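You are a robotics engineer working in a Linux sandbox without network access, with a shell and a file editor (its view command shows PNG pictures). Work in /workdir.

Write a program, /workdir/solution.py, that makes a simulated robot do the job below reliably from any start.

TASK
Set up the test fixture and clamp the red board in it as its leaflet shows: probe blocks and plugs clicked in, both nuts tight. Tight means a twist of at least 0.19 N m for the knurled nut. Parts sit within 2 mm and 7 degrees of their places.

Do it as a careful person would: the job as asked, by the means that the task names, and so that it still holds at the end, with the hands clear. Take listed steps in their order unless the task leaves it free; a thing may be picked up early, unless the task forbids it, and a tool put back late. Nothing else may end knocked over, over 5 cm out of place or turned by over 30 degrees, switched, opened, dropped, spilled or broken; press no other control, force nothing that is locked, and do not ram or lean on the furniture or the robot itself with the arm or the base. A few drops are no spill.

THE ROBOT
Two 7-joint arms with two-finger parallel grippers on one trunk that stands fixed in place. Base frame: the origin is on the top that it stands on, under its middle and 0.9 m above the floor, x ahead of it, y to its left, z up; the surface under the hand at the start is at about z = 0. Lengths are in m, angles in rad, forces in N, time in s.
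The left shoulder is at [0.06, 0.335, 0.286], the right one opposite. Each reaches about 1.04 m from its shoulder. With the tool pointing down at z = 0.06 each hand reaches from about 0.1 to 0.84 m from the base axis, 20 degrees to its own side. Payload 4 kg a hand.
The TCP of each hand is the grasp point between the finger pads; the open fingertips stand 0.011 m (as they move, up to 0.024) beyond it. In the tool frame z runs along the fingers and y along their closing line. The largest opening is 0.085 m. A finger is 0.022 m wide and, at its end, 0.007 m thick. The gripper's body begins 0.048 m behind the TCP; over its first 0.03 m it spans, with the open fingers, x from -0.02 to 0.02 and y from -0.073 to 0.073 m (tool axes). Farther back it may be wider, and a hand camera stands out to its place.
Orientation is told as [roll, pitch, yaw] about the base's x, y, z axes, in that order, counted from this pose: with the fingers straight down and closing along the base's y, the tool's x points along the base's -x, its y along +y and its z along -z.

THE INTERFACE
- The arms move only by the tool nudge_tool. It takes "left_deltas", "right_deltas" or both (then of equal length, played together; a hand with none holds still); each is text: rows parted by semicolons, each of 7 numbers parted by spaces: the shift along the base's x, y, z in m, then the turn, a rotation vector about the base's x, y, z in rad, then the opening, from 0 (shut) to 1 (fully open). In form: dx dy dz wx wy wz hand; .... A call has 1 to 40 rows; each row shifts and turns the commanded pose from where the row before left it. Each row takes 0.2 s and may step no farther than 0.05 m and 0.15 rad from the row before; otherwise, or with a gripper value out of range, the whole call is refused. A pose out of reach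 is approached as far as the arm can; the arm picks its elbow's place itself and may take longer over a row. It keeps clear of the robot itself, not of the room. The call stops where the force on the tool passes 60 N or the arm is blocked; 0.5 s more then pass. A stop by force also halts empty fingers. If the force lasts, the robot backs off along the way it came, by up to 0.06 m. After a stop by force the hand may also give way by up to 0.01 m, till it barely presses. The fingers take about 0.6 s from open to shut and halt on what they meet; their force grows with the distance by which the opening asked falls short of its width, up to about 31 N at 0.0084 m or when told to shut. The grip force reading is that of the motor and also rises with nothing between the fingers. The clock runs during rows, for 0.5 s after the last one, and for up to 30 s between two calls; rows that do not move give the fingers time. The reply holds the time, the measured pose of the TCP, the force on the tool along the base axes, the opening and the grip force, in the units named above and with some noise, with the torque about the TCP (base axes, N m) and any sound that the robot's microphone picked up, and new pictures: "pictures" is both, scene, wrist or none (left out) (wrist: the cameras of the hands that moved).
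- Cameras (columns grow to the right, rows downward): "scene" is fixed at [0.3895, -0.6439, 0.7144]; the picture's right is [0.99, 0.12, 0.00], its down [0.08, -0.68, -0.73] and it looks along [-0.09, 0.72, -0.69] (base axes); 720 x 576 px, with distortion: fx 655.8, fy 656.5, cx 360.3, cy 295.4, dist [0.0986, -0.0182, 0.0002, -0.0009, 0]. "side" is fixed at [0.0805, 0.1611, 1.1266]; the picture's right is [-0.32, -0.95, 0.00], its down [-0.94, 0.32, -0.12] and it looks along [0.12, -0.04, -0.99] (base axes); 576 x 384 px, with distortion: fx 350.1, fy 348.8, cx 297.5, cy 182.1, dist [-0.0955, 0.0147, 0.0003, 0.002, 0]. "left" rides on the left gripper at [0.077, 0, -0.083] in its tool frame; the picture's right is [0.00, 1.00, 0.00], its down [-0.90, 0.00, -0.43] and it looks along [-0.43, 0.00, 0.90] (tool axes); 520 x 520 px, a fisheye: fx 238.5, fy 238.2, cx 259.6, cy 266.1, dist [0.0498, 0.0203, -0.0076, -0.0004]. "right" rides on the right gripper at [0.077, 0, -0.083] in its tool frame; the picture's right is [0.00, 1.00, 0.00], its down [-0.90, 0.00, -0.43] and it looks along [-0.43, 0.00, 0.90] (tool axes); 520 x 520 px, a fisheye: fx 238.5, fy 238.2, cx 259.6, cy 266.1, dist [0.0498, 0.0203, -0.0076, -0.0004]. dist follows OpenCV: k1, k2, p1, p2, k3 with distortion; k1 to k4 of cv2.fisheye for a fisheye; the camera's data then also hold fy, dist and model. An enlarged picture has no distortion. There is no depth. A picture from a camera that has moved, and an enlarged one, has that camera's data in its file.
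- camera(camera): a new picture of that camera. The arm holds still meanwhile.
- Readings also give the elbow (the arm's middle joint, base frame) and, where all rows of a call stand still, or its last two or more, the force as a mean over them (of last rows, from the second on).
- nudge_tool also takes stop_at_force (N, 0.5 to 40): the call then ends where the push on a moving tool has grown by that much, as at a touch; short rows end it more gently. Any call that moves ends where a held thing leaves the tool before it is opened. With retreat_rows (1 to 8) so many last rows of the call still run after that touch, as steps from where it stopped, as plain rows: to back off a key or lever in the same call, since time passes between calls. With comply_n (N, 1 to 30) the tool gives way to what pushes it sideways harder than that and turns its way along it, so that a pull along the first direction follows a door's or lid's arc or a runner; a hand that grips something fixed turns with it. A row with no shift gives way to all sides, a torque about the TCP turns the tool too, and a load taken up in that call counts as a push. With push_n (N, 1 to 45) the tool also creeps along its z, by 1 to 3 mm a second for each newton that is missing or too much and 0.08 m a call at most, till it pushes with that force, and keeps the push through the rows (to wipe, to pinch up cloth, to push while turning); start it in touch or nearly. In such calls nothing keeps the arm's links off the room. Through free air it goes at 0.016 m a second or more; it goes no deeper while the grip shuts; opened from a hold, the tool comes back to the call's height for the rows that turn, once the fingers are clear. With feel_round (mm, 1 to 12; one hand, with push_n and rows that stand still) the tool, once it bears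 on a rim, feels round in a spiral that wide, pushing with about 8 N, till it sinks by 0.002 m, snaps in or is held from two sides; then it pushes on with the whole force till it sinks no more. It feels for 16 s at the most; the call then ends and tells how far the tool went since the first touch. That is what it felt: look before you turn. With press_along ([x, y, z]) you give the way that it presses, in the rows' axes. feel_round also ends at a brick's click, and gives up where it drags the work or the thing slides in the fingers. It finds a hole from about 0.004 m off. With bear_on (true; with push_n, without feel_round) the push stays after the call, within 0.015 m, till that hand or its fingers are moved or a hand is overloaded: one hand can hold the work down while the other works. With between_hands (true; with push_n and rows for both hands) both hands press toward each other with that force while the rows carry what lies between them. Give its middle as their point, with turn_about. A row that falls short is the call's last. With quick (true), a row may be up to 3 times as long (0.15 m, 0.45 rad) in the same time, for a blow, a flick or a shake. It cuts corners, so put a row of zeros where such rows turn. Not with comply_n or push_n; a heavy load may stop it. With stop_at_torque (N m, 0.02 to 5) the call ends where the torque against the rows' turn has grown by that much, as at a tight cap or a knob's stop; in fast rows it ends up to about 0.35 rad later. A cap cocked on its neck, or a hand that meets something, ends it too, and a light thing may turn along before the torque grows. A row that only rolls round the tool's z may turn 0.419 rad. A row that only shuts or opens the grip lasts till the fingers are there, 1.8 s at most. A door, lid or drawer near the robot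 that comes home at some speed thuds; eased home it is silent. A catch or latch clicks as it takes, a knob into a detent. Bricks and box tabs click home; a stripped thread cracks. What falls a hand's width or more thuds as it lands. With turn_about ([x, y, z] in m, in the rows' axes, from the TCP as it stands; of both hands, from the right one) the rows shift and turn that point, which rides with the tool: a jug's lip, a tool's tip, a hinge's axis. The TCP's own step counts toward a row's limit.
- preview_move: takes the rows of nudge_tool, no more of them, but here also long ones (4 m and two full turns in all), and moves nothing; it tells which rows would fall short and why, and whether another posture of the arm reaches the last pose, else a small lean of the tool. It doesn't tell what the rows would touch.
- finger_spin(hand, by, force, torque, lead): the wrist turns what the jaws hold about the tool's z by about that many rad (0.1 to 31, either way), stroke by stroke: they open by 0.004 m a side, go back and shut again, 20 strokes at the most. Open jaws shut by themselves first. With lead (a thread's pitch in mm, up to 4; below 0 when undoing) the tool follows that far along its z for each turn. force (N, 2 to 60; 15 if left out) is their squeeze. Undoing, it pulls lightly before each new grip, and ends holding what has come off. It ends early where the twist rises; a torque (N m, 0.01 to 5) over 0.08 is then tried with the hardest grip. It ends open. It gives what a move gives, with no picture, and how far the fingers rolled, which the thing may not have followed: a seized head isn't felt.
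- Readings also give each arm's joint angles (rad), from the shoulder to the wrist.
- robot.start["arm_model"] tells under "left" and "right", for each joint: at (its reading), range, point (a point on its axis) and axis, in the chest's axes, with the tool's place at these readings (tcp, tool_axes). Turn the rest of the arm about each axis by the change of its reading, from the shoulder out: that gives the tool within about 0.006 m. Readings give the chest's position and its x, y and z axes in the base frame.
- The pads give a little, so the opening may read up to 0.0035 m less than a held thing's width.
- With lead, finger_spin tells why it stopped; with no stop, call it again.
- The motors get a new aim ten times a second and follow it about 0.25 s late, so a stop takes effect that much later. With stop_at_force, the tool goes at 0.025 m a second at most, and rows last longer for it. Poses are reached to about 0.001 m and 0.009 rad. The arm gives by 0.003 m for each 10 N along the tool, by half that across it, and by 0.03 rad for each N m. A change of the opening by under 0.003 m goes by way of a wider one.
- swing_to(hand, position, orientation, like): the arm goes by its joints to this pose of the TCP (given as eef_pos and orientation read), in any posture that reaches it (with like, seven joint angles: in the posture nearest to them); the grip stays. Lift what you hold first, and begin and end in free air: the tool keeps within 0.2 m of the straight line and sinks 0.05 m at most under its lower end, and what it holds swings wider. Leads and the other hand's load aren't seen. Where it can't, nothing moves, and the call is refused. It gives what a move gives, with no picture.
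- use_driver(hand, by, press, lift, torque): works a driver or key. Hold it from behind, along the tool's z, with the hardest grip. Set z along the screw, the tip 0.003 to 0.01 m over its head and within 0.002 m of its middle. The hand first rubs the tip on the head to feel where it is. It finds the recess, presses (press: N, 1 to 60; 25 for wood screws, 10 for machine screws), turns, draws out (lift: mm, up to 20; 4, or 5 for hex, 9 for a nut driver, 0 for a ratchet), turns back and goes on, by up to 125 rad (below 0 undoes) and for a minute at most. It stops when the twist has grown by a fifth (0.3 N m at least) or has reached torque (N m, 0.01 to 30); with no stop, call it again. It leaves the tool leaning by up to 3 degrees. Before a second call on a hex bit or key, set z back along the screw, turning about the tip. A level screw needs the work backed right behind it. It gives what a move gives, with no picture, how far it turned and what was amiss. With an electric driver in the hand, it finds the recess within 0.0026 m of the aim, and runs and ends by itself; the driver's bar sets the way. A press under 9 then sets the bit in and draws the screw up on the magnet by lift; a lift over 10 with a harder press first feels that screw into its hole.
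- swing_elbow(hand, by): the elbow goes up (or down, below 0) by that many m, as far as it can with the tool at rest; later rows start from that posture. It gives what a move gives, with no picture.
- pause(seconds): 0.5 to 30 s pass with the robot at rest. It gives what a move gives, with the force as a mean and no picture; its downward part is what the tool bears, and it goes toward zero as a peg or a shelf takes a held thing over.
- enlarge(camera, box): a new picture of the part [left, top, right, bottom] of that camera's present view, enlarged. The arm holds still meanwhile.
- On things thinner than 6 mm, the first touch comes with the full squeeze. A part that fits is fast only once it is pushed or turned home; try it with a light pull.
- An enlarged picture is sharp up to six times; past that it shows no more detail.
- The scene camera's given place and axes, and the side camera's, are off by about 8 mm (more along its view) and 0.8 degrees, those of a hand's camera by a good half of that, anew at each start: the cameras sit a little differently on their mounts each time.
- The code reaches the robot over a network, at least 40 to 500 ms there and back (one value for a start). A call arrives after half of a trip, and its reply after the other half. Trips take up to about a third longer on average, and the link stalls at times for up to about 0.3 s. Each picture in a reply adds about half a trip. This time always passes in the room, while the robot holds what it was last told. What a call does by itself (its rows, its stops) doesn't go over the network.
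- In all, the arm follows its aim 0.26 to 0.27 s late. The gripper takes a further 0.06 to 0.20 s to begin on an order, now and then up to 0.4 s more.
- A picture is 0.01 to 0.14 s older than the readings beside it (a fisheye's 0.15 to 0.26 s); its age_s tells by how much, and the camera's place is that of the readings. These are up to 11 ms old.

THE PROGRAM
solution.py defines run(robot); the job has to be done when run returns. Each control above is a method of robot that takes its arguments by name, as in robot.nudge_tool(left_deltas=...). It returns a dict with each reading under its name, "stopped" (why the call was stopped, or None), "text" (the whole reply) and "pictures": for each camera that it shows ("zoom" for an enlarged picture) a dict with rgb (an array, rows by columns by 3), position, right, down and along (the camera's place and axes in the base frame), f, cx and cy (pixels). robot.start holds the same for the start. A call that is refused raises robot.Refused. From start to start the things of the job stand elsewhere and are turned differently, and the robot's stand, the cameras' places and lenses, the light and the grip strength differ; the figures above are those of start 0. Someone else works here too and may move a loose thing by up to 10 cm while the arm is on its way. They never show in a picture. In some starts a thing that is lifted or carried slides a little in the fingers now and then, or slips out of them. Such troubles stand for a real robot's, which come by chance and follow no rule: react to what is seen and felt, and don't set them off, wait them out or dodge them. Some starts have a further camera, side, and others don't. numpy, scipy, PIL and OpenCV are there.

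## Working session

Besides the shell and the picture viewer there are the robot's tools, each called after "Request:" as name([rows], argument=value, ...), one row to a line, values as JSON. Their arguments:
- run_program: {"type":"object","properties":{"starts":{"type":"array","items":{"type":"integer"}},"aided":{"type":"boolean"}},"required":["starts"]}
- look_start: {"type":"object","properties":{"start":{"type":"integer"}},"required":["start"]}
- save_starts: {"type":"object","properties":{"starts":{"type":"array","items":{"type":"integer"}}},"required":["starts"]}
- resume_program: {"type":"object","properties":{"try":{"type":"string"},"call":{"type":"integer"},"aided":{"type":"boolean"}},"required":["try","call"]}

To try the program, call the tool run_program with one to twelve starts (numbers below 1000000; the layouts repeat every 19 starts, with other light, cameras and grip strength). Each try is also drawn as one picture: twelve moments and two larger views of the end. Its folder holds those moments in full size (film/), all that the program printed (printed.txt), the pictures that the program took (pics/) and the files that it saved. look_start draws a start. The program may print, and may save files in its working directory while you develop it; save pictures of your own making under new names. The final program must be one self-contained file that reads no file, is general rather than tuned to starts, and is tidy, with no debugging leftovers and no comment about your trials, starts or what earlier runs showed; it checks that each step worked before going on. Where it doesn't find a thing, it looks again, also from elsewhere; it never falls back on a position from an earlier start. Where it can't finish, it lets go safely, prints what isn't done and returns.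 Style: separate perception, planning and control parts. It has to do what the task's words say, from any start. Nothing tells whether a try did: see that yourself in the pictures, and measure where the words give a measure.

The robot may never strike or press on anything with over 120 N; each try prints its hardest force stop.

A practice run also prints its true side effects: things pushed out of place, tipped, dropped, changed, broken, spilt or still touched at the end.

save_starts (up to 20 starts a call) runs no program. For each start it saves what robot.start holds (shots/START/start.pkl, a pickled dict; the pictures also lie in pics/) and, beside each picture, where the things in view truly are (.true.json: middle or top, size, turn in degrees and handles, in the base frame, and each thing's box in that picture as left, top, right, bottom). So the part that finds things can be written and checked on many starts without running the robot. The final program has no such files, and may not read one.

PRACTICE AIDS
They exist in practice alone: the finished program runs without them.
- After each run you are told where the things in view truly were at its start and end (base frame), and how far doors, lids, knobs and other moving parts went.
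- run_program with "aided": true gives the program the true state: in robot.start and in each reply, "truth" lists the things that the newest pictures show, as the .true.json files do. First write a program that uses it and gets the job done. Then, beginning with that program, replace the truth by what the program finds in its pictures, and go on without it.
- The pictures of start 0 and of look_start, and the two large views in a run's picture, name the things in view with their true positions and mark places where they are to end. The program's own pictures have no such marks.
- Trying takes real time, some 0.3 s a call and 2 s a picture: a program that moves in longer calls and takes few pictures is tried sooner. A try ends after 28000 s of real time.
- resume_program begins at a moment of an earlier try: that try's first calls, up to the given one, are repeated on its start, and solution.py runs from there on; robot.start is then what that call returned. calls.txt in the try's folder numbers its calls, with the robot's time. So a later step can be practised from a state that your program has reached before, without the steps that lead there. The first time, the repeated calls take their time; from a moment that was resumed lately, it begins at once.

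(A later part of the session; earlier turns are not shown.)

```bash
cd /workdir && sed -n 331,600p src/e_plan.py; cat src/f_control.py
```

```text
def plan_transfer(arm, choices, kind, pose, goals, solids, seating, failed):
    """The cheapest transfer of a part, by one of the grips, to one of the goals, which differ by their yaw; or None.

    It costs more to hold the tool as in one of the failed (arm, pose) pairs.
    """
    def setbacks(poses):
        traces = [dot(poses[:, :3, :3], before[:3, :3]).sum(1) for other, before in failed if other is arm]
        return sum(trace > 1 + 2 * np.cos(0.4) for trace in traces)

    picks = np.array([pose @ grip.tool for grip in choices])
    costs = np.array([grip.cost for grip in choices]) + setbacks(picks)
    for opening in {grip.opening for grip in choices}:
        same = np.array([grip.opening == opening for grip in choices])
        costs[same] += stop_cost(arm, picks[same], opening, HOVER, solids)
    best, rise = None, max(0.025, kind.entry * MM + STANDOFF)
    for k in np.argsort(costs):
        if costs[k] >= (best.cost if best else np.inf):
            break
        grip = choices[k]
        places = goals @ shifted(grip.tool, grip.short * Z)
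        totals = costs[k] + stop_cost(arm, places, grip.width + PLAY_TO_LEAVE, rise, solids) + 0.5 * setbacks(places)
        totals += 0.03 * np.abs(arm.joints(places)[1][:, 4] - arm.joints(picks[[k]])[1][0, 4])
        if totals.min() < (best.cost if best else np.inf):
            best = Transfer(arm, seating, grip, picks[k], goals[totals.argmin()], totals.min())
    return best


def viewpoints(arm, target, distance, solids):
    """Tool poses whose camera looks straight at the target from this distance, and their costs."""
    leans = [0 * Z] + [size * turn(Z * k * np.pi / 4) @ X for size in (0.3, 0.6, 0.85) for k in range(8)]
    poses, costs = [], []
    for lean, k in itertools.product(leans, range(12)):
        rotation = turn(lean) @ turn(Z * k * np.pi / 6) @ TOOL_DOWN
        sight = rotation @ CAMERA[:3, 2]
        if sight[2] < -0.6:
            poses.append(frame(target - distance * sight - rotation @ CAMERA[:3, 3], rotation))
            costs.append(0.5 * lean @ lean)
    poses = np.array(poses)
    return poses, costs + arm.cost(poses, hand_balls(FULL_OPENING), solids)


def sight(pose, places, solids):
    """How well, from 0 to 1, the camera of a hand at this pose sees each of the places."""
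    camera = pose @ CAMERA
    eye = camera[:3, 3]
    distances = np.linalg.norm(places - eye, axis=1)
    seen = (places - eye) @ camera[:3, 2] > 0.56 * distances
    for shape, place in [*solids, (OPEN_FINGERS, pose)]:
        back = inverse(place)
        seen &= ~shape.hides(apply(back, places), apply(back, eye), margin=0.01)
    return seen * np.clip((0.64 - distances) / 0.15, 0, 1)


def choose_lookouts(poses, places, solids, times, used):
    """The indices of a few poses that together see each place so many times, from other sides than the used eyes."""
    sights = np.array([sight(pose, places, solids) for pose in poses])
    eyes = (poses @ CAMERA)[:, :3, 3]
    wanted, chosen = np.minimum(times, sights.sum(0)), []
    while len(chosen) < 8:
        fresh = np.ones(len(poses))
        for eye in used:
            fresh *= 1 - 0.5 * np.exp(-(np.linalg.norm(eyes - eye, axis=1) / 0.06) ** 2)
        for k in chosen:
            fresh *= 1 - np.exp(-(np.linalg.norm(eyes - eyes[k], axis=1) / 0.1) ** 2)
        gains = fresh * (np.minimum(sights, wanted) * (1 + wanted)).mean(1)
        if gains.max() < 0.1:
            break
        chosen.append(gains.argmax())
        wanted = (wanted - sights[chosen[-1]]).clip(0)
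    return chosen


class World:
    """What is known of the bench, and the plans that follow from it."""

    def __init__(self, arms, fixture):
        self.arms, self.fixture, self.middle = arms, fixture, frame(fixture[1, 3] * Y)
        self.area = apply(self.middle, WORK_AREA)
        self.parts = leaflet_steps()
        self.furnishings = [(BENCH, frame(0.22 * Z))]
        self.doubts, self.open_catches = [], 0
        self.parks = {arm: arm.parks([(BEYOND, self.middle)]) for arm in arms}

    def seat(self, part):
        return self.fixture @ part.home

    def known_parts(self, but=None):
        """The parts as (shape, pose) pairs."""
        return [(part.kind.shape, self.seat(part) if part.seated else part.pose)
                for part in self.parts if part is not but and part.pose is not None]

    def cover(self, but=None):
        """What may hide a part.  The furnishings are sunk a little, so as not to hide a thin thing that lies on them."""
        return [(shape, shifted(pose, -2 * MM * Z)) for shape, pose in self.furnishings] + self.known_parts(but)

    def things(self, but=None):
        return [(FIXTURE, self.fixture)] + self.known_parts(but)

    def body(self, arm=None):
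        return [(MAST, np.eye(4))] + [(OWN_BASE if each is arm else OTHER_BASE, frame(each.shoulder * [1, 1, 0]))
                                      for each in self.arms]

    def solids(self, arm, but=None):
        """All that an arm has to keep clear of.  The other arm is taken to have made way as far as it can."""
        other = self.arms[arm is self.arms[0]]
        return ([(BENCH, np.eye(4)), (BEYOND, self.middle)] + self.body(arm) + other.solids(self.parks[other][-1])
                + self.furnishings + self.things(but))

    def misfit(self, part):
        return part.misfit(inverse(self.fixture) @ part.pose)

    def in_place(self, part):
        """Whether a part stands in its seat, be it pushed home or not."""
        beside, above, angle = self.misfit(part)
        upright = angle < (0.25 if part.kind.round else 0.1)
        return part.seated or upright and beside < 5 * MM and above < 0.7 * part.kind.entry * MM

    def check_catches(self, heard, last):
        """If fewer catches were heard to hold than should, has a part near the last one pushed home again.

        Those that cannot be made good, as a probe block under the board, are counted as open.
        """
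        caught = [part for part in self.parts if part.kind.clicks and part.seated]
        covered = any(part.kind is BOARD and part.seated for part in self.parts)
        suspects = [part for part in caught if part.rechecks < 2 and not (covered and part.kind is BLOCK)]
        if suspects and heard + self.open_catches < len(caught):
            part = min(suspects, key=lambda part: part.rechecks + gap(part.home, last.home)[0])
            part.pose, part.fast, part.seated = self.seat(part), False, False
            part.rechecks += 1
        else:
            self.open_catches = len(caught) - heard
            for part in caught:
                part.rechecks = 0

    def lost(self):
        return [part for part in self.parts if part.pose is None]

    def lose(self, part):
        part.pose, part.vague, part.fast, part.seated = None, False, False, False

    def doubt(self, part):
        """Gives up a part's pose, and will trust a sighting at that place less."""
        self.doubts.append(apply(part.pose, part.kind.core))
        part.place = self.doubts[-1] if part.place is None else part.place
        self.lose(part)

    def rivals(self, part):
        """Of each other sort that looks like this part, the loose one that is most likely to lie where it seems to."""
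        others = [other for other in self.parts if other.sort in PALE and other.sort != part.sort and not other.seated]
        others.sort(key=lambda other: 0 if other.pose is None else -gap(other.pose, part.pose)[0])
        return {other.sort: other for other in others if part.sort in PALE}.values()

    def note(self, sightings):
        """Gives each lost part the best sighting of its sort."""
        for sighting in sightings:
            part = next((part for part in self.lost() if part.sort == sighting.sort), None)
            if part and distance_from(self.things(), apply(sighting.pose, part.kind.core)) > 1 * MM:
                part.pose = sighting.pose

    def transfer(self, part, pose, goals, seating, but, busy=None):
        """The cheapest transfer by either arm, or None.  It costs a little to change from the busy arm to the other."""
        for cramped in (False, True):
            choices = list(grips(part.kind, pose, goals[0], seating, cramped))
            plans = [plan_transfer(arm, choices, part.kind, pose, goals, self.solids(arm, but), seating, part.failed_grips)
                     for arm in self.arms if choices]
            best = min(filter(None, plans), key=lambda plan: plan.cost + 0.25 * (plan.arm is not busy), default=None)
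            if best and best.cost < 1:
                break
        return best

    def spots(self, part):
        """A few free places on the bench, well apart and near the fixture, on which to lay a part down."""
        places = Chart((0.16, -0.34), (0.54, 0.3), 0.02).points(0.008).reshape(-1, 3) + self.middle[:3, 3]
        space = distance_from(self.body() + self.furnishings + self.things(part), places) - part.kind.shape.reach
        merits = np.minimum(space, 0.06) - 0.1 * length_of(places - self.fixture[:3, 3]) - (space < 0)
        for _ in range(7):
            best = places[merits.argmax()]
            yield best[:2]
            merits[length_of(places - best) < 0.09] -= 1

    def set_downs(self, arm, part, hand, held, width):
        """The best few goals on the bench for a part that is held so by a hand at this pose, and keeps its tilt."""
        goals = np.vstack([restings(part.kind, (hand @ held)[:3, :3], spot) for spot in self.spots(part)])
        costs = stop_cost(arm, goals @ inverse(held), width + PLAY_TO_LEAVE, 0.03, self.solids(arm))
        costs += [0.1 * gap(goal, hand @ held)[1] for goal in goals]
        return goals[np.argsort(costs)[:min(4, np.isfinite(costs).sum())]]

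    def remainder(self, part, pose):
        """The cost of seating a part from a pose on the bench, for which it may first have to be turned up."""
        kind, quarters = part.kind, round(tilt(pose) / (np.pi / 2))
        plan = self.transfer(part, pose, equals(kind, self.seat(part)), True, part) if quarters < 2 else None
        if plan or not quarters:
            return plan.cost if plan else NO_WAY
        goals = restings(kind, ON_SIDE[0] if quarters > 1 else np.eye(3), apply(pose, kind.shape.middle)[:2])
        plan = self.transfer(part, pose, goals, False, part)
        return plan.cost + 1.5 + QUARTER_TURN * (quarters - 1) if plan else NO_WAY

    def detour(self, part, busy):
        """The cost of going by way of the bench, and the first transfer for that.

        The part is stood upright there if it can be.  Otherwise it is laid on its side, or just moved to a freer place.
        """
        kind, quarters, plans = part.kind, tilt(part.pose) / (np.pi / 2), [(np.inf, None)]
        for rest in [np.eye(3)] * int(quarters < 1.5) + [ON_SIDE[0]] * int(quarters > 0.5) + [part.pose[:3, :3]]:
            sectors = 1 if kind.round and rest[2, 2] > 0.9 else 4
            for goals in (some for spot in self.spots(part) for some in np.split(restings(kind, rest, spot), sectors)):
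                first = self.transfer(part, part.pose, goals, False, part, busy)
                if first and first.cost < plans[0][0]:
                    plans.append((first.cost + self.remainder(part, first.goal), first))
                    plans.sort(key=lambda plan: plan[0])
                if plans[0][0] < max(1.2, QUARTER_TURN * quarters):
                    break
            if plans[0][0] < NO_WAY:
                break
        return plans[0]

    def plan(self, part, busy):
        """The next transfer of a part, or None.

        A vague part is first laid on the bench.  Of two like parts, each gets the seat that suits it better.
        """
        def direct(target, source):
            return self.transfer(target, source.pose, equals(target.kind, self.seat(target)), True, source, busy)

        def cost(plan):
            return plan.cost if plan else 10

        best = direct(part, part)
        if best and self.in_place(part):
            return best
        if part.vague:
            return self.detour(part, busy)[1] or best
        for twin in self.parts:
            if twin is not part and twin.sort == part.sort and twin.pose is not None and not self.in_place(twin):
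                swapped = direct(part, twin)
                if cost(swapped) + cost(direct(twin, part)) < cost(best) + cost(direct(twin, twin)) - 0.3:
                    best, part.pose, twin.pose, part.place, twin.place = swapped, twin.pose, part.pose, twin.place, part.place
        if cost(best) > 3:
            total, detour = self.detour(part, busy)
            if total + 1 < (best.cost if best else np.inf):
                return detour
        return best


# ======================================================================================================================
# Control: one hand, its fingers and its camera
# ======================================================================================================================

LIGHT_PUSH = 6
THREAD_PITCH = 1
# The twists, in N m, that a nut is given: the lower one if the pads slip at the higher.  Both exceed the 0.19 asked for.
NUT_TWISTS = 0.3, 0.24


class Trouble(Exception):
    """A step did not go as planned."""


class Hand:
    """One arm with its gripper and its camera.

    held: the (shape, pose in the tool's frame) that it carries.
    catches: how many more catches were heard to take than to let go.  clicks: the same, for the push at hand.
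    """

    def __init__(self, robot, side):
        self.robot, self.side = robot, side
        first, second = robot.start["arm_model"][side]["point"][:2]
        self.arm = Arm(np.array(robot.start["chest position"]) + [first[0], first[1], second[2]])
        self.lens = View(robot.start["pictures"][side])
        self.offset = (self.lens.given @ inverse(CAMERA))[:3, 3] - robot.start[f"{side}_eef_pos"]
        self.catches = self.clicks = 0
        self.read(robot.start)
        self.mount = np.eye(4)
        self.opening, self.held, self.gripped = FULL_OPENING, None, 0.0

    def read(self, reply):
        rotation = Rotation.from_euler("xyz", reply[f"{self.side}_orientation"]).as_matrix() @ np.diag([-1, 1, -1])
        self.pose = frame(reply[f"{self.side}_eef_pos"] + self.offset, rotation)
        self.elbow = np.array(reply[f"{self.side}_elbow"])
        self.width = reply[f"{self.side}_grip_width"]
        self.report = reply["text"]
        return reply

    def call(self, control, **arguments):
        try:
            reply = control(**arguments)
        except self.robot.Refused as refusal:
            raise Trouble(f"the robot refused a call ({refusal})") from refusal
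        sounds = " ".join(re.findall("heard:.*", reply["text"]))
        change = sounds.count("snap") - sounds.count("pop")
        self.catches, self.clicks = self.catches + change, self.clicks + change
        return reply

    def balls(self):
        return hand_balls(self.width, self.held)

    def solids(self):
        return self.arm.solids(self.pose, self.elbow)

    def load(self):
        """What the hand carries, as a list of (shape, pose) pairs."""
        return [(self.held[0], self.pose @ self.held[1])] if self.held else []

    def effort(self, goal):
        """How far the arm has to pan and the wrist to spin to come to the goal."""
        return np.abs(self.arm.state(goal) - self.arm.state(self.pose)) @ [2, 2, 2, 1, 1, 1]

    def play(self, poses, still=0, **options):
        """Moves through the poses, one row each, and then stands still for some rows.  Tells whether it got there."""
        steps = []
        for before, after in zip([self.pose, *poses], poses):
            distance, angle = gap(after, before)
            count = 1 + int(max(distance / ROW_SHIFT, angle / ROW_TURN) / 1.13)
            steps += [np.r_[(after - before)[:3, 3], turn_vector(after[:3, :3] @ before[:3, :3].T)] / count] * count
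        rows = [" ".join(f"{v:.5f}" for v in (*step, self.opening / FULL_OPENING)) for step in steps + [np.zeros(6)] * still]
        for first in range(0, len(rows), 40):
            options[f"{self.side}_deltas"] = "; ".join(rows[first:first + 40])
            if self.read(self.call(self.robot.nudge_tool, **options))["stopped"] or "out of reach" in self.report:
                return False
        return True

    def line(self, goal, pace=ROW_SHIFT):
        """Poses one row apart on the straight line to the goal."""
        shift, swing = goal[:3, 3] - self.pose[:3, 3], turn_vector(goal[:3, :3] @ self.pose[:3, :3].T)
        count = 1 + int(max(np.linalg.norm(shift) / pace, np.linalg.norm(swing) / ROW_TURN))
        return [frame(self.pose[:3, 3] + shift * k / count, turn(swing * k / count) @ self.pose[:3, :3])
                for k in range(1, count + 1)]

    def go(self, goal, pace=ROW_SHIFT, still=2, **options):
        return self.play(self.line(goal, pace), still, **options)

    def settle(self, goal, **options):
        """Goes slowly to the goal, and tries again where the joints' friction leaves it well off."""
        for _ in range(3):
            if not self.go(goal, 0.01, **options):
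                return False
            distance, angle = gap(self.pose, goal)
            if distance < 1.6 * MM and angle < 0.012:
                break
        return True

    def grip(self, opening):
        self.opening = opening
        self.play([], still=1)

    def press(self, force, feel=None):
        """Pushes straight down with this force, feeling round for an opening within that many millimetres."""
        options = {"feel_round": feel} if feel else {}
        self.play([], still=5, push_n=force, press_along=[0, 0, -1], **options)

    def holds(self, width):
        """Whether something about this wide is between the pads."""
        return "left the tool" not in self.report and abs(self.width - width) < 4.5 * MM

    def carries(self):
        return self.held is not None and self.holds(self.gripped)

    def check_hold(self):
        if not self.carries():
            raise Trouble("it slipped out of the fingers")

    def tighten(self, level):
        """Runs the held nut down its thread and tells whether it came to the wanted twist.  The fingers end open.

        The hand is kept over the stud, and no lower than the level at which the nut is home.
        """
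        x, y, _ = self.pose[:3, 3]
        for twist in np.repeat(NUT_TWISTS, 3).tolist():
            self.read(self.call(self.robot.finger_spin, hand=self.side, by=31, lead=THREAD_PITCH, torque=twist))
            self.opening = self.width
            if "torque asked" in self.report or "nothing" in self.report:
                break
            upright = turn_onto(self.pose[:3, 2], -Z) @ self.pose[:3, :3]
            self.go(frame([x, y, max(self.pose[2, 3], level + 1 * MM)], upright), 0.01)
        return "torque asked" in self.report

    def raise_elbow(self):
        """Brings the elbow back up, if it has swung aside."""
        short = self.arm.elbows(self.pose[None])[0, 2] - self.elbow[2]
        if short > 0.02:
            with contextlib.suppress(Trouble):
                self.read(self.call(self.robot.swing_elbow, hand=self.side, by=float(short)))

    def picture(self, box=None, cover=()):
        """A picture from the hand's camera, enlarged to the box if there is one."""
        if box is None:
            picture = self.call(self.robot.camera, camera=self.side)["pictures"][self.side]
        else:
            picture = self.call(self.robot.enlarge, camera=self.side, box=[int(v) for v in box])["pictures"]["zoom"]
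        view = View(picture, self.mount, cover, self.lens.white)
        self.pose = view.given @ inverse(CAMERA)
        view.cover.append((fingers(self.width), self.pose))
        return view

    def pixels(self, points):
        self.lens.pose = self.pose @ CAMERA @ self.mount
        return self.lens.project(points).clip(0, len(self.lens.rgb))

    def box(self, middle, half):
        middle = np.clip(middle, half, len(self.lens.rgb) - half)
        return (*(middle - half), *(middle + half))

    def look(self, points, cover=()):
        """An enlarged picture of the region that holds the points."""
        pixels, size = self.pixels(points), len(self.lens.rgb)
        half = np.clip(np.ptp(pixels, axis=0).max() / 2, size / 12, size / 2.5)
        return self.picture(self.box((pixels.min(0) + pixels.max(0)) / 2, half), cover)

    def tiles(self, points, cover=()):
        """Enlarged pictures that together show the points."""
        pixels = self.pixels(points)
        low, extent = pixels.min(0) - 8, np.ptp(pixels, axis=0) + 16
        counts = np.ceil(extent / 190)
        sizes = extent / counts
        return [self.picture(self.box(low + (cell + 0.5) * sizes, max(45, sizes.max() / 2 + 6)), cover)
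                for cell in np.unique((pixels - low) // sizes, axis=0)]
```

```bash
cd /workdir && cat src/c_view.py; ls dev runs; cat dev/hooks_now.py; cat dev/ed.py
```

```text
# ======================================================================================================================
# Perception: pictures, and fitting shapes to their edges
# ======================================================================================================================

def bench_white(rgb):
    """The colour of the bench, which is the largest bright thing in a wide picture."""
    pixels = rgb[::3, ::3].reshape(-1, 3).astype(np.float32)
    brightness = pixels.sum(1)
    low, high = np.percentile(brightness, [75, 92])
    return np.median(pixels[(brightness >= low) & (brightness <= high)], axis=0)


class View:
    """A picture with its camera.

    mount corrects the camera's given pose, cover lists the (shape, pose) pairs that may stand in front of things,
    white is the colour in which this camera shows the bench, and filled marks the pixels that hold something.
    """

    def __init__(self, picture, mount=np.eye(4), cover=(), white=None, filled=None):
        left, _, right = np.linalg.svd(np.array([picture[k] for k in ("right", "down", "along")]).T)
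        self.given = frame(picture["position"], left @ right)
        self.pose = self.given @ mount
        self.focal = np.array([picture["f"], picture.get("fy", picture["f"])])
        self.centre = np.array([picture["cx"], picture["cy"]])
        self.fisheye = np.array(picture["dist"], float) if picture.get("model") == "fisheye" else None
        self.rgb = picture["rgb"]
        self.cover = list(cover)
        self.white = bench_white(self.rgb) if white is None else white
        self.filled = np.ones(self.rgb.shape[:2], np.uint8) if filled is None else filled.astype(np.uint8)
        if self.fisheye is not None:
            self.filled = cv2.circle(0 * self.filled, self.centre.astype(int), int(0.55 * len(self.rgb)), 1, -1)
        self._tensors = {}

    @property
    def eye(self):
        return self.pose[:3, 3]

    def project(self, points):
        local = (points - self.eye) @ self.pose[:3, :3]
        if self.fisheye is None:
            return local[..., :2] / np.maximum(local[..., 2:], 1e-3) * self.focal + self.centre
        off = length_of(local[..., :2])[..., None] + 1e-12
        angle = np.arctan2(off, local[..., 2:])
        bent = angle * np.polyval([*self.fisheye[::-1], 1], np.minimum(angle, 1.5) ** 2)
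        return local[..., :2] / off * bent * self.focal + self.centre

    def rays(self, pixels):
        flat = (np.asarray(pixels, float) - self.centre) / self.focal
        if self.fisheye is None:
            return unit(np.concatenate([flat, np.ones_like(flat[..., :1])], -1)) @ self.pose[:3, :3].T
        angles = np.linspace(0, 1.5, 300)
        angle = np.interp(np.linalg.norm(flat, axis=-1, keepdims=True),
                          angles * np.polyval([*self.fisheye[::-1], 1], angles ** 2), angles)
        return np.concatenate([unit(flat) * np.sin(angle), np.cos(angle)], -1) @ self.pose[:3, :3].T

    def on_level(self, pixels, level):
        rays = self.rays(pixels)
        return self.eye + rays * ((level - self.eye[2]) / np.minimum(rays[..., 2:], -1e-3))

    def pixel_size(self, point):
        return np.linalg.norm(point - self.eye) / self.focal[0]

    def shows(self, points, margin=0.5 * MM):
        """Which points are inside the picture and not covered."""
        pixels = self.project(points)
        inside = (pixels > 3) & (pixels < np.array(self.rgb.shape[1::-1]) - 4)
        shown = inside[..., 0] & inside[..., 1]
        shown[shown] = self.filled[tuple(pixels[shown].astype(int).T[::-1])] > 0
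        for shape, pose in self.cover:
            back = inverse(pose)
            shown[shown] = ~shape.hides(apply(back, points[shown]), apply(back, self.eye), margin)
        return shown

    def behind(self, shape, pose):
        """This view with one more thing that may stand in front."""
        view = copy.copy(self)
        view.cover = self.cover + [(shape, pose)]
        return view

    def around(self, point, radius):
        """The part of this view that shows a ball, with no more cover than may hide some of it."""
        ball = point + radius * np.array(list(itertools.product(np.linspace(-1, 1, 5), repeat=3)))
        pixels, size = self.project(ball), np.array(self.rgb.shape[1::-1])
        low = np.clip(pixels.min(0), 0, size - 16).astype(int)
        high = np.clip(pixels.max(0), low + 16, size).astype(int)
        part, window = copy.copy(self), np.s_[low[1]:high[1], low[0]:high[0]]
        part.rgb, part.filled, part.centre, part._tensors = self.rgb[window], self.filled[window], self.centre - low, {}
        part.cover = [(shape, pose) for shape, pose in self.cover
                      if shape.hides(apply(inverse(pose), ball), apply(inverse(pose), self.eye), radius / 4).any()]
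        return part

    def sample(self, image, pixels):
        flat = pixels.reshape(-1, pixels.shape[-2], 2).astype(np.float32, copy=False)
        values = cv2.remap(image, flat, None, cv2.INTER_LINEAR, borderMode=cv2.BORDER_REPLICATE)
        return values.reshape(*pixels.shape[:-1], *image.shape[2:])

    def colours(self, points):
        """Hue, saturation and brightness at the points, with the bench as white."""
        rgb = self.sample(cv2.blur(self.rgb, (3, 3)), self.project(points)) / self.white
        return cv2.cvtColor(rgb.reshape(-1, 1, 3).astype(np.float32), cv2.COLOR_RGB2HSV).reshape(rgb.shape)

    def tensor(self, blur):
        """Products of the colour gradients (xx, xy, yy) at this blur, and the contrast that counts as an edge."""
        if blur not in self._tensors:
            image = cv2.GaussianBlur(np.log(self.rgb.astype(np.float32) + 25), (0, 0), blur)
            gx, gy = (cv2.Sobel(image, -1, *order, scale=blur / 8) for order in ((1, 0), (0, 1)))
            products = np.dstack([dot(gx, gx), dot(gx, gy), dot(gy, gy)]) / 3
            noise = np.sqrt(np.percentile(products[::4, ::4, 0] + products[::4, ::4, 2], 30))
            self._tensors[blur] = products, max(0.008, 2.8 * noise)
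        return self._tensors[blur]

    def contrast(self, pixels, normals, blur):
        """The contrast across the normals at the pixels, in units of what counts as an edge."""
        products, threshold = self.tensor(blur)
        xx, xy, yy = np.moveaxis(self.sample(products, pixels), -1, 0)
        u, v = np.moveaxis(normals.astype(np.float32), -1, 0)
        across = np.maximum(xx * u * u + 2 * xy * u * v + yy * v * v, 0)
        return np.maximum(np.sqrt(across) - np.sqrt(np.maximum(xx + yy - across, 0)), 0) / threshold


class Outline:
    """The points of a shape's edges that a view shows, with the picture's edges that lie beside them."""

    def __init__(self, view, shape, pose):
        points, tangents = shape.edges(apply(inverse(pose), view.eye))
        shown = view.shows(apply(pose, points))
        self.view, self.points = view, points[shown]
        self.pixels = view.project(apply(pose, self.points))
        along = unit(view.project(apply(pose, self.points + 1e-4 * tangents[shown])) - self.pixels)
        self.normals = along[:, ::-1] * [1, -1]

    def probe(self, reach):
        """Finds the picture's edges within reach (in pixels) of each point: their offsets and their weights."""
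        blur = 1.0 if reach < 14 else 2.0
        steps = np.arange(-np.ceil(reach / blur) - 1, np.ceil(reach / blur) + 2) * blur
        profile = self.view.contrast(self.pixels[:, None] + steps[:, None] * self.normals[:, None],
                                     self.normals[:, None], blur)
        before, here, after = profile[:, :-2], profile[:, 1:-1], profile[:, 2:]
        summits = 0.5 * (after - before) / np.maximum(2 * here - before - after, 1e-6)
        self.offsets = steps[1:-1] + blur * summits.clip(-1, 1)
        self.weights = np.where((here > before) & (here >= after), here ** 2 / (1 + here ** 2), 0)
        self.strengths = self.weights * (1 + 0.3 * np.log1p(here))

    def moved(self, pose):
        return dot(self.view.project(apply(pose, self.points)) - self.pixels, self.normals)

    def pull(self, pose, spread):
        """For each point, how far the picture's edges pull it along its normal, and how firmly."""
        misses = self.offsets - self.moved(pose)[:, None]
        shares = self.strengths * np.exp(-0.5 * (misses / spread) ** 2)
        total = shares.sum(1)
        return (shares * misses).sum(1) / (total + 1e-9), total / (total + 0.2)

    def support(self, spread):
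        return (self.weights * np.exp(-0.5 * (self.offsets / spread) ** 2)).max(1)


@dataclass
class Fit:
    """A fitted pose, the share of the shape's edges that the pictures bear out, and how many points were in view."""
    pose: np.ndarray
    score: float = 0.0
    count: int = 0

    def outdoes(self, other):
        """Whether this fit explains clearly more of the pictures than the other one."""
        bar = max(self.score, other.score) / 2
        return self.count * (self.score - bar) - other.count * (other.score - bar) > 0.03 * max(self.count, other.count)


def outlines(views, shape, pose):
    return [o for o in (Outline(view, shape, pose) for view in views) if len(o.points) >= 8]


def nudged(shape, pose, step):
    """The pose shifted by step[:3] and turned about the shape's middle by step[3:]."""
    middle, rotation = apply(pose, shape.middle), turn(step[3:])
    return frame(middle + step[:3] + rotation @ (pose[:3, 3] - middle), rotation @ pose[:3, :3])


def rate(views, shape, pose):
    supports = [np.zeros(0)]
    for outline in outlines(views, shape, pose):
        spread = max(0.9, 0.3 * MM / outline.view.pixel_size(apply(pose, shape.middle)))
        outline.probe(min(13.0, 3 * spread))
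        supports.append(outline.support(spread))
    supports = np.concatenate(supports)
    return Fit(pose, supports.sum() / (len(supports) + 5), len(supports))


def refine(views, shape, pose, freedom, reach=2 * MM, axes=np.eye(3)):
    """Fits the shape to the edges in the views, starting within reach of the pose.

    freedom gives the likely size of its shifts along, and of its turns about, the three axes.
    """
    basis = np.kron(np.eye(2), axes) * freedom
    step, start = np.zeros(6), pose
    for size in (reach / 2, reach / 5, 0.15 * MM):
        found = outlines(views, shape, pose)
        spreads, slopes = [], []
        trials = [nudged(shape, start, basis @ (step + 0.01 * e)) for e in np.eye(6)]
        for outline in found:
            spreads.append(max(0.8, size / outline.view.pixel_size(apply(pose, shape.middle))))
            outline.probe(3 * spreads[-1])
            slopes.append(np.array([outline.moved(trial) / 0.01 for trial in trials]).T)
        for _ in range(4):
            normal, right = np.eye(6), -step
            for outline, spread, slope in zip(found, spreads, slopes):
                pull, firmness = outline.pull(pose, spread)
                weighted = slope.T * firmness * min(1, 40 / len(pull)) / spread ** 2
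                normal, right = normal + weighted @ slope, right + weighted @ pull
            step = step + np.linalg.solve(normal, right)
            pose = nudged(shape, start, basis @ step)
    return rate(views, shape, pose)


def slide(views, shape, pose, steps, grain):
    """Scores the pose shifted by each of the steps, which are about grain apart."""
    total, count = np.zeros(len(steps)), 5
    for outline in outlines(views, shape, pose):
        middle = apply(pose, shape.middle)
        every = max(1, len(outline.points) // 50)
        blur = min((1.0, 2.0, 4.0), key=lambda b: abs(b - 0.5 * grain / outline.view.pixel_size(middle)))
        if grain > 5 * MM:
            pixels = outline.view.project(apply(pose, outline.points[::every]) + steps[:, None])
        else:
            moves = outline.view.project(middle + steps) - outline.view.project(middle)
            pixels = outline.pixels[::every].astype(np.float32) + moves[:, None].astype(np.float32)
        contrast = outline.view.contrast(pixels, outline.normals[::every], blur)
        contrast *= outline.view.sample(outline.view.filled, pixels)
        total += (contrast ** 2 / (2 + contrast ** 2)).sum(1)
        count += contrast.shape[1]
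    return total / count


def grid(reach, grain, first=X, second=Y):
    line = np.arange(-round(reach / grain), round(reach / grain) + 1) * grain
    return np.array([a * first + b * second for a in line for b in line if np.hypot(a, b) <= reach + grain / 2])
dev:
__pycache__
a.png
cal0.py
cal1.py
ckw.py
clicks.py
dims.py
dry.py
ed.py
exp_probe.py
heights.py
hooks.py
hooks_now.py
hooks_truth0.py
kept.py
lib.py
plan_test.py
pops.py
prep
sheet.py
show.py
srch.py
stats.py
svy.py
t1.py
t10.py
t11.py
t12.py
t13.py
t14.py
t15.py
t16.py
t17.py
t18.py
t19.py
t2.py
t20.py
t21.py
t22.py
t23.py
t24.py
t25.py
t26.py
t27.py
t28.py
t29.py
t3.py
t30.py
t31.py
t32.py
t33.py
t34.py
t35.py
t36.py
t37.py
t38.py
t39.py
t4.py
t40.py
t41.py
t5.py
t6.py
t7.py
t8.py
t9.py
undef.py
v1.py
xlib.py

runs:
002_start0
003_start0
003_start1
003_start10
003_start19
003_start2
003_start3
004_start0
005_start0
006_start0
007_start0
008_start0
009_start0
010_start0
011_start0
012_start3
013_start0
013_start10
013_start6
013_start8
014_start1
014_start16
014_start2
014_start3
014_start4
014_start5
014_start7
014_start9
015_start11
015_start12
015_start13
015_start14
015_start15
015_start17
015_start18
016_start0
016_start3
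016_start6
016_start9
017_start20
017_start27
017_start33
017_start34
018_start27
019_start27
020_start29
020_start35
020_start39
020_start46
021_start21
021_start24
021_start48
021_start54
022_start100
022_start101
022_start102
022_start103
023_start21
023_start24
023_start48
023_start54
024_start24
025_start114
025_start117
025_start118
025_start123
025_start125
025_start126
025_start127
025_start132
026_start114
026_start117
026_start132
026_start6
VERBOSE=False
KINDS={'plug':PLUG,'nut':NUT,'pin':PIN,'plate':PLATE,'block':BLOCK,'board':BOARD,'sleeve':SLEEVE,'post':POST}
KNAME={v:k for k,v in KINDS.items()}
FURN=[LEAFLET,BIN,SPOOL,LARGE_TRAY,SMALL_TRAY,LEAFLET_STAND,BENCH]
def pack(v):
    return dict(given=v.given,pose=v.pose,focal=v.focal,centre=v.centre,fisheye=v.fisheye,white=v.white,png=cv2.imencode('.png',v.rgb)[1],
                cover=[(s.boxes,s.rounds,p) for s,p in v.cover])
def keep(tag,views,**kw):
    _S['k']+=1; pickle.dump(dict(views=[pack(v) for v in views],n=_S['n'],truth=_S['spy'].truth,**kw),open(f"v{_S['k']:03d}_{tag}.pkl",'wb')); return f"v{_S['k']:03d}"
def r2(x): return round(float(x),2)
def true_of(kind,pose):
    T=_S['spy'].truth
    if not T: return ''
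    T=T['things'] if isinstance(T,dict) else T
    h=apply(pose,kind.shape.hull); m=apply(pose,kind.shape.middle)
    t=min(T,key=lambda t:np.linalg.norm(t['centre']-m)); d=mm(t['centre']-m)
    return f"true{d} t{t['tilt']}" if np.linalg.norm(d)<25 else 'true?'
wrap(G,'calibrate',lambda r,groups,f:log('calib',[(mm(m[:3,3]),mm(turn_vector(m[:3,:3]))) for m in r[0]],dpose(r[1],f),'n',r[2]))
def _conf(r,views,kind,colour,pose):
    log('  confirm',keep('confirm',views,kind=KNAME[kind],colour=colour,pose=pose,fit=r.pose),r2(r.score),dpose(r.pose,pose),'at',mm(apply(r.pose,kind.shape.middle)),'tilt',round(np.degrees(tilt(r.pose))),true_of(kind,r.pose))
wrap(G,'confirm',_conf)
def _held(r,view,kind,pose,tool):
    log('  held',keep('held',[view],kind=KNAME[kind],pose=pose,tool=tool,fit=r.pose),r2(r.score),r.count,dpose(inverse(tool)@r.pose,inverse(tool)@pose),true_of(kind,r.pose))
wrap(G,'fit_held',_held)
def _fix(r,views,pose,reach):
    log('  fixture',keep('fixture',views,pose=pose,fit=r.pose),r2(r.score),r.count,dpose(r.pose,pose))
wrap(G,'fit_fixture',_fix)
def _seated(r,views,kind,seat):
    log('  seated?',keep('seated',views,kind=KNAME[kind],pose=seat,fit=r.pose),r2(r.score),r.count,dpose(r.pose,seat),true_of(kind,seat))
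wrap(G,'fit_seated',_seated)
def _plan(r,world,part,busy):
    if r is None: return log('PLAN',part.name,None)
    log('PLAN',part.name,'LR'[world.arms.index(r.arm)],'seat' if r.seating else 'STAGE',r2(r.cost),'lean',round(np.degrees(np.arccos(-r.pick[2,2]))),round(np.degrees(np.arccos(-(r.goal@r.grip.tool)[2,2]))),'w',mm(r.grip.width),'short',mm(r.grip.short),f'real {time.time()-_t0:.0f}')
wrap(World,'plan',_plan)
def _drive0(job,hand,part,level,feel): _S['d0']=hand.pose; _S['h']=[]
wrap(Hand,'press',lambda r,hand,force,feel=None:_S.setdefault('h',[]).append(hand.pose[2,3]))
wrap(Job,'drive',lambda r,job,hand,part,level,feel:log('  drive',r,'heights',mm(np.array([_S['d0'][2,3]]+_S['h'])-level),'moved',dpose(hand.pose,_S['d0'])),_drive0)
wrap(Job,'take',lambda r,job,hand,part,grip:log('  took w',mm(hand.width),'of',mm(grip.width),mm((hand.held[1]-inverse(grip.tool))[:3,3])))
wrap(World,'note',lambda r,world,s:log('NOTE',' '.join(f"{x.sort[1]}-{KNAME[x.sort[0]]}:{r2(x.belief)}" for x in s if x.belief<0.5 or len(s)<5),'n',len(s),'lost',[p.name for p in world.lost()]))
_tinit=Trouble.__init__
def _trouble(self,*a): _tinit(self,*a); log('TROUBLE',*a)
Trouble.__init__=_trouble
def checkpoint(job,part):
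    w=job.world
    d=dict(fixture=w.fixture,middle=w.middle,area=w.area,doubts=w.doubts,eyes=job.eyes,busy=job.hands.index(job.busy),
           furn=[(FURN.index(s),p) for s,p in w.furnishings],parts=[{k:getattr(p,k) for k in('pose','place','vague','fast','seated','searches','rechecks')} for p in w.parts],
           hands=[{k:getattr(h,k) for k in('catches','mount','opening','gripped','pose','elbow','width')} for h in job.hands])
    pickle.dump(d,open(f"ck{_S['n']}.pkl",'wb'))
wrap(Job,'fit',lambda r,job,part:log('SEATED' if part.seated else 'again',part.name),checkpoint)
wrap(World,'check_catches',lambda r,w,heard,last:(w.open_catches or any(p.rechecks for p in w.parts)) and log('CATCHES',heard,w.open_catches,[p.rechecks for p in w.parts if p.kind.clicks]))
NUT_TEST=False
def _after_work(r,job):
    w=job.world
    checkpoint(job,None)
    for part in [p for p in w.parts if p.kind is NUT]*NUT_TEST:
        part.pose=w.seat(part); part.failed_grips=[]; tr=w.plan(part,job.busy.arm); hand=job.hands[w.arms.index(tr.arm)]
        job.make_way(hand,np.array([tr.pick]),0.1); job.sits(part,job.inspect(hand,part,tr,0.04)); part.pose=w.seat(part)
        job.take(hand,part,tr.grip); log('NUT TEST',part.name)
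        def nut_yaw():
            hand.picture(); T=_S['spy'].truth
            if not T: return None
            T=T['things'] if isinstance(T,dict) else T
            t=min(T,key=lambda t:np.linalg.norm(t['centre']-hand.pose[:3,3])); return t['yaw'],[t['yaw'] for t in T if 'fixture' in t['name']]
        rows=[f"start {nut_yaw()}"]
        for tq in (0.3,0.3,0.4,0.5,0.6,0.75):
            r=hand.read(hand.robot.finger_spin(hand=hand.side,by=3,lead=1,torque=tq)); hand.opening=hand.width
            rows.append(f"{tq}: {nut_yaw()} {'asked' if 'torque asked' in r['text'] else 'NOT'}")
            if 'crack' in r['text'] or 'torque asked' not in r['text']: break
        log('NUT ROLL',' '.join(rows))
        job.let_go(hand,part)
wrap(Job,'work',_after_work)
def _last_look(r,job):
    try: job.circle(job.busy,around(FIXTURE,job.world.fixture,0.01),[0.3],[])
    except Trouble: pass
wrap(Job,'withdraw',_last_look)
DROPS=0.3
_play=Hand.play; _dropped=set(); _rng=[]
wrap(Job,'fit',None,lambda job,part:_S.update(part=part))
def _drop_play(hand,poses,still=0,**options):
    part=_S.get('part')
    if not _rng: _rng.append(np.random.default_rng(int(abs(hand.lens.rgb.sum()))))
    if DROPS and hand.held and len(poses)>6 and not options and part not in _dropped:
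        _dropped.add(part)
        if _rng[0].random()<DROPS:
            k=int(_rng[0].integers(2,min(len(poses)-2,36))); rows=[]
            for j,(a,b) in enumerate(zip([hand.pose,*poses],poses[:k+3])):
                rows.append(" ".join(f"{v:.5f}" for v in (*(b-a)[:3,3],*turn_vector(b[:3,:3]@a[:3,:3].T),0 if j<k else (hand.gripped+0.012)/FULL_OPENING)))
            log('DROP',part.name,k,len(poses),mm(poses[k][:3,3]))
            hand.read(hand.robot.nudge_tool(**{hand.side+'_deltas':'; '.join(rows)})); hand.grip(0); return False
    return _play(hand,poses,still,**options)
Hand.play=_drop_play
FAKE_POP=True
def _fake(r,job,part):
    y=job.world.middle[1,3]; name='front support post' if 0.11<y<0.125 else 'white plug' if 0.2<y<0.25 else None
    if FAKE_POP and part.seated and name==part.name and not _S.get('faked'): _S['faked']=1; job.busy.catches-=1; log('FAKE POP')
wrap(Job,'fit',_fake)
_run=run
def run(robot):
    spy=_S['spy']=Spy(robot)
    try:
        if RESUME:
            folder=os.path.dirname(RESUME); ck=pickle.load(open(RESUME,'rb')); _S['n']=int(re.findall(r'ck(\d+)',RESUME)[0])
            spy.start=pickle.load(open(folder+'/start.pkl','rb')); pickle.dump(spy.start,open('start.pkl','wb'))
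            def survey(job):
                w=job.world; r=spy.pause(seconds=0.5)
                w.fixture,w.middle,w.area,w.doubts,job.eyes,job.busy=ck['fixture'],ck['middle'],ck['area'],ck['doubts'],ck['eyes'],job.hands[ck['busy']]
                w.furnishings=[(FURN[k],p) for k,p in ck['furn']]
                for p,d in zip(w.parts,ck['parts']): p.__dict__.update(d)
                for h,d in zip(job.hands,ck['hands']): h.__dict__.update(d); h.read(r)
            Job.survey=survey
        else: pickle.dump(dict(robot.start),open('start.pkl','wb'))
        _run(spy)
    except Exception: log(traceback.format_exc()); print('EXCEPTION')
    log('END',f'real {time.time()-_t0:.0f}')
def sub(f,a,b,n=1):
    f='/workdir/src/'+f if '/' not in f else f
    s=open(f).read(); assert s.count(a)==n,(f,a,s.count(a)); open(f,'w').write(s.replace(a,b))
def block(f,start,end,new):
    """replaces from the line that begins with start up to (not including) the one that begins with end"""
    f='/workdir/src/'+f; s=open(f).read(); assert s.count(start)==1,(start,s.count(start)); i=s.index(start); j=s.index(end,i+1) if end else len(s)
    open(f,'w').write(s[:i]+new+s[j:])
```

```bash
cd /workdir/dev && cat hooks.py; for f in t39.py t41.py dry.py ckw.py; do echo "--- $f"; cat $f; done
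```

```text
"""development hooks, exec'd after the program: logging, overlays, checkpoints, truth-based survey"""
import time,pickle,re,sys,os,json,traceback
sys.path[:0]=['/workdir/dev','/workdir']
np.set_printoptions(precision=2,suppress=True,linewidth=170)
_out=open('out.txt','w',buffering=1); _t0=time.time(); _S={'n':0,'t':0,'k':0}
def log(*a): print(f"[{_S['n']} {_S['t']:.0f}s]",*a,file=_out)
def mm(v): return np.round(np.asarray(v)*1000,1)
def dpose(a,b): return f"{mm(a[:3,3]-b[:3,3])} {np.round(np.degrees(turn_vector(a[:3,:3]@b[:3,:3].T)),1)}"
_plain=re.compile(r"^(t|(left|right)_(eef_pos|orientation|contact_force|torque|grip_width|gripper_force|joint angles|elbow|mean force)|chest \w+|(left|right) joints allow.*):")
class Spy:
    def __init__(s,r): s.r=r; s.start=r.start; s.Refused=r.Refused; s.truth=r.start.get('truth')
    def __getattr__(s,name):
        f=getattr(s.r,name)
        def call(**kw):
            _S['n']+=1
            r=f(**kw); _S['t']=r.get('t',_S['t'])
            if r.get('truth'): s.truth=r['truth']
            if name in('enlarge','camera') and 'heard' in r['text']: log('    look',re.findall('heard.*',r['text']))
            if name not in('enlarge','camera'):
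                side=kw.get('hand') or ('left' if 'left_deltas' in kw else 'right')
                extra=[l for l in r['text'].split('\n') if not _plain.match(l)]
                o={k:v for k,v in kw.items() if 'deltas' not in k}
                if VERBOSE or extra or r['stopped']:
                    n=kw.get(side+'_deltas','').count(';')+1
                    log('   ',name[:6],side[0],n,o or '',mm(r.get(side+'_eef_pos',0)),'F',r.get(side+'_contact_force'),'w',r.get(side+'_grip_width'),*( [r.get(side+'_joint angles')] if n>6 or extra else []),' | '.join(extra).replace('; the commanded pose is now the measured one',''))
            return r
        return call
def overlay(tag,views,shape,pose):
    for v in views:
        im=np.clip((v.rgb/255.)**0.7*270,0,255).astype(np.uint8)
        for u in Outline(v,shape,pose).pixels: cv2.circle(im,(int(u[0]*16),int(u[1]*16)),14,(0,255,0),-1,cv2.LINE_AA,4)
        _S['k']+=1; cv2.imwrite(f"o{_S['k']:03d}_{tag}.jpg",im[...,::-1])
def wrap(owner,name,after=None,before=None):
    f=owner[name] if isinstance(owner,dict) else getattr(owner,name)
    def g(*a,**k):
        if before: before(*a,**k)
        r=f(*a,**k)
        if after: after(r,*a,**k)
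        return r
    if isinstance(owner,dict): owner[name]=g
    else: setattr(owner,name,g)
G=globals()
exec(open('/workdir/dev/hooks_now.py').read())
--- t39.py
from kept import *
import sys
want=KN[sys.argv[1]]
for f in sorted(f for r in sys.argv[2:] for f in glob.glob(f'/workdir/runs/{r}_*/v*_seated.pkl')):
    d=pickle.load(open(f,'rb'))
    if KN[d['kind']] is not want: continue
    d=load(f); kind,seat,views=d['kind'],d['pose'],d['views']
    T=d['truth']; tr=''
    if T:
        T=T['things'] if isinstance(T,dict) else T; m=apply(seat,kind.shape.middle); t=min(T,key=lambda t:np.linalg.norm(t['centre']-m)); tr=f"{mm(t['centre']-m)[2]:4.1f} t{t['tilt']}"
    a=fit_seated(views,kind,seat)
    b=refine(views,kind.shape,seat,np.array([0.002,0.002,0.002,0.03,0.03,0.015*(not kind.round)]),4*MM)
    loc=inverse(seat)@b.pose; h=apply(loc,kind.shape.hull)-kind.shape.hull
    print(f"{d['tag']:12s} {len(views)} true {tr} | {a.score:.2f} -> {b.score:.2f} {mm(apply(loc,kind.core)-kind.core)} {np.degrees(turn_vector(loc[:3,:3])).round(1)} tilt {np.degrees(tilt(loc)):.1f} top {mm(h[:,2].max())}")
--- t41.py
from kept import *
import sys
ims=[]
for a in sys.argv[1:]:
    d=load(a); kind,views=d['kind'],d['views']
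    print(a,'rate',round(rate(views,kind.shape,d['fit']).score,2),'latest',round(refine(views[-1:],kind.shape,d['fit'],np.array([0.001,0.001,0,0,0,0]),2.5*MM).score,2),'colour',[round(colour_share([v],kind,d['colour'],d['fit']),2) for v in views])
    ims+=[drawn(v,[(kind.shape,d['fit'])],300,label=d['tag']) for v in views]
sheet(ims,4)
--- dry.py
"""a dry job: the real planning and sequencing on an ideal robot (development only)"""
from ckw import *
import time
LOG=[]
class DryHand(Hand):
    def __init__(s,side,arm,pose):
        s.side,s.arm,s.pose=side,arm,pose; s.elbow=arm.elbows(pose[None])[0]; s.opening=s.width=FULL_OPENING; s.held=None; s.gripped=0; s.clicks=s.catches=0; s.report=''; s.rows=0
    def play(s,poses,still=0,**o):
        if len(poses):
            P=np.array(poses); st=s.arm.strain(P); s.rows+=len(P)
            if st.max()>=1: LOG.append(f"STRAIN {s.side} {st.max():.2f}@{st.argmax()}/{len(P)} {np.round(s.arm.joints(P[[st.argmax()]])[1][0],2)}")
            s.pose=P[-1]; s.elbow=s.arm.elbows(P[-1:])[0]
        if s.opening: s.width=s.opening
        return True
    def look(s,*a): return s.pose
    def holds(s,w): return w>0
    def raise_elbow(s): pass
    def tighten(s,level): return True
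    def press(s,force,feel=None): s.pose=shifted(s.pose,-0.008*Z)
class DryJob(Job):
    def __init__(s,world,poses,busy=1):
        s.world=world; s.hands=[DryHand(n,a,p) for n,a,p in zip(('left','right'),world.arms,poses)]; s.busy=s.hands[busy]; s.eyes=[]
    def measure(s,part,views): part.vague=False
    def sits(s,part,views): return part.fast
    def take(s,hand,part,grip): super().take(hand,part,grip); hand.width=grip.width
    def aim(s,hand,part,goal): return s.world.fixture@goal@inverse(hand.held[1])
    def drive(s,hand,part,level,feel): hand.pose=frame([*hand.pose[:2,3],level],hand.pose[:3,:3]); hand.clicks=1; return True
    def search(s,part): raise Trouble('LOST')
_ti=Trouble.__init__
def _t(self,*a): _ti(self,*a); LOG.append(a[0])
Trouble.__init__=_t
_plan=World.plan
def _p(w,part,busy):
    r=_plan(w,part,busy); LOG.append('none' if r is None else f"{'LR'[w.arms.index(r.arm)]}{'' if r.seating else '>'}{r.cost:.1f}/{np.degrees(np.arccos(-r.pick[2,2])):.0f}/{np.degrees(np.arccos(-(r.goal@r.grip.tool)[2,2])):.0f}"); return r
World.plan=_p
def do_part(job,part,goes=6):
    LOG.clear()
    for _ in range(goes):
        part.goes+=1
        try: job.fit(part)
        except Trouble: job.recover(part)
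        if part.seated or part.pose is None: break
    return list(LOG)
def job_at(a):
    w,ck=world_at(a); return DryJob(w,[h['pose'] for h in ck['hands']],ck['busy'])
if __name__=='__main__':
    import sys
    for a in sys.argv[1:]:
        job=job_at(a); part=next(p for p in job.world.parts if not p.seated); t0=time.time()
        _mw=Job.make_way
        def mw(s,busy,way,margin):
            r=_mw(s,busy,way,margin)
            if r<0.01:
                idle=s.other(busy); b=busy.balls(); b[:,4]=0.05
                LOG.append(f"way {r:.3f} idle {np.round(idle.arm.state(idle.pose),2)} {[round(float(0.05*busy.arm.room(way,b,[x]).min()),3) for x in idle.solids()]}")
            return r
        DryJob.make_way=mw
        print(a,part.name,*do_part(job,part,3),part.seated,f'{time.time()-t0:.0f}s',sep='\n  ')
_route=Arm.route
def _r(arm,start,goal,balls,solids):
    r=_route(arm,start,goal,balls,solids)
    if r is None:
        b=np.c_[balls[:,:4],balls[:,4].clip(0.025)]; rows=[]; tight=arm.room(np.array([start,goal]),b,solids)
        for height in (0.1,0.17,0.27):
            up,down=(arm.state(shifted(pose,Z*max(0.025*np.clip(1-free,0,1),height-pose[2,3]))) for pose,free in zip((start,goal),tight))
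            P=arm.path([arm.state(start),up,down,arm.state(goal)]); rows.append(f"{worst(arm,P,b,solids)} s{arm.strain(P).max():.1f}@{arm.strain(P).argmax()}")
        LOG.append(f"\n     #{mm(start[:3,3]).astype(int)}->{mm(goal[:3,3]).astype(int)} {tight} {rows}")
    return r
Arm.route=_r
--- ckw.py
"""worlds from checkpoints (development only)"""
from kept import *
FURN=[LEAFLET,BIN,SPOOL,LARGE_TRAY,SMALL_TRAY,LEAFLET_STAND,BENCH]
def arms_of(st):
    out=[]
    for side in('left','right'):
        a,b=st['arm_model'][side]['point'][:2]; out.append(Arm(np.array(st['chest position'])+[a[0],a[1],b[2]]))
    return out
def world_at(a):
    run,k=a.split(':'); folder=f'/workdir/runs/{run.replace("_","_start")}'
    ck=pickle.load(open(f'{folder}/ck{k}.pkl','rb')); st=pickle.load(open(folder+'/start.pkl','rb'))
    w=World(arms_of(st),ck['fixture']); w.middle,w.area,w.doubts=ck['middle'],ck['area'],ck['doubts']; w.furnishings=[(FURN[k],p) for k,p in ck['furn']]
    for p,d in zip(w.parts,ck['parts']): p.__dict__.update(d)
    return w,ck
def name_of(shape):
    return next((k for k,v in globals().items() if v is shape and k.isupper()),None) or next((k for k,v in KN.items() if v.shape is shape),'?')
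def worst(arm,poses,balls,solids):
    r=[(arm.room(poses,balls,[s]),name_of(s[0])) for s in solids]; f,n=min(r,key=lambda x:x[0].min()); return f"{n} {f.min():.2f}@{f.argmin()}/{len(poses)}"
```

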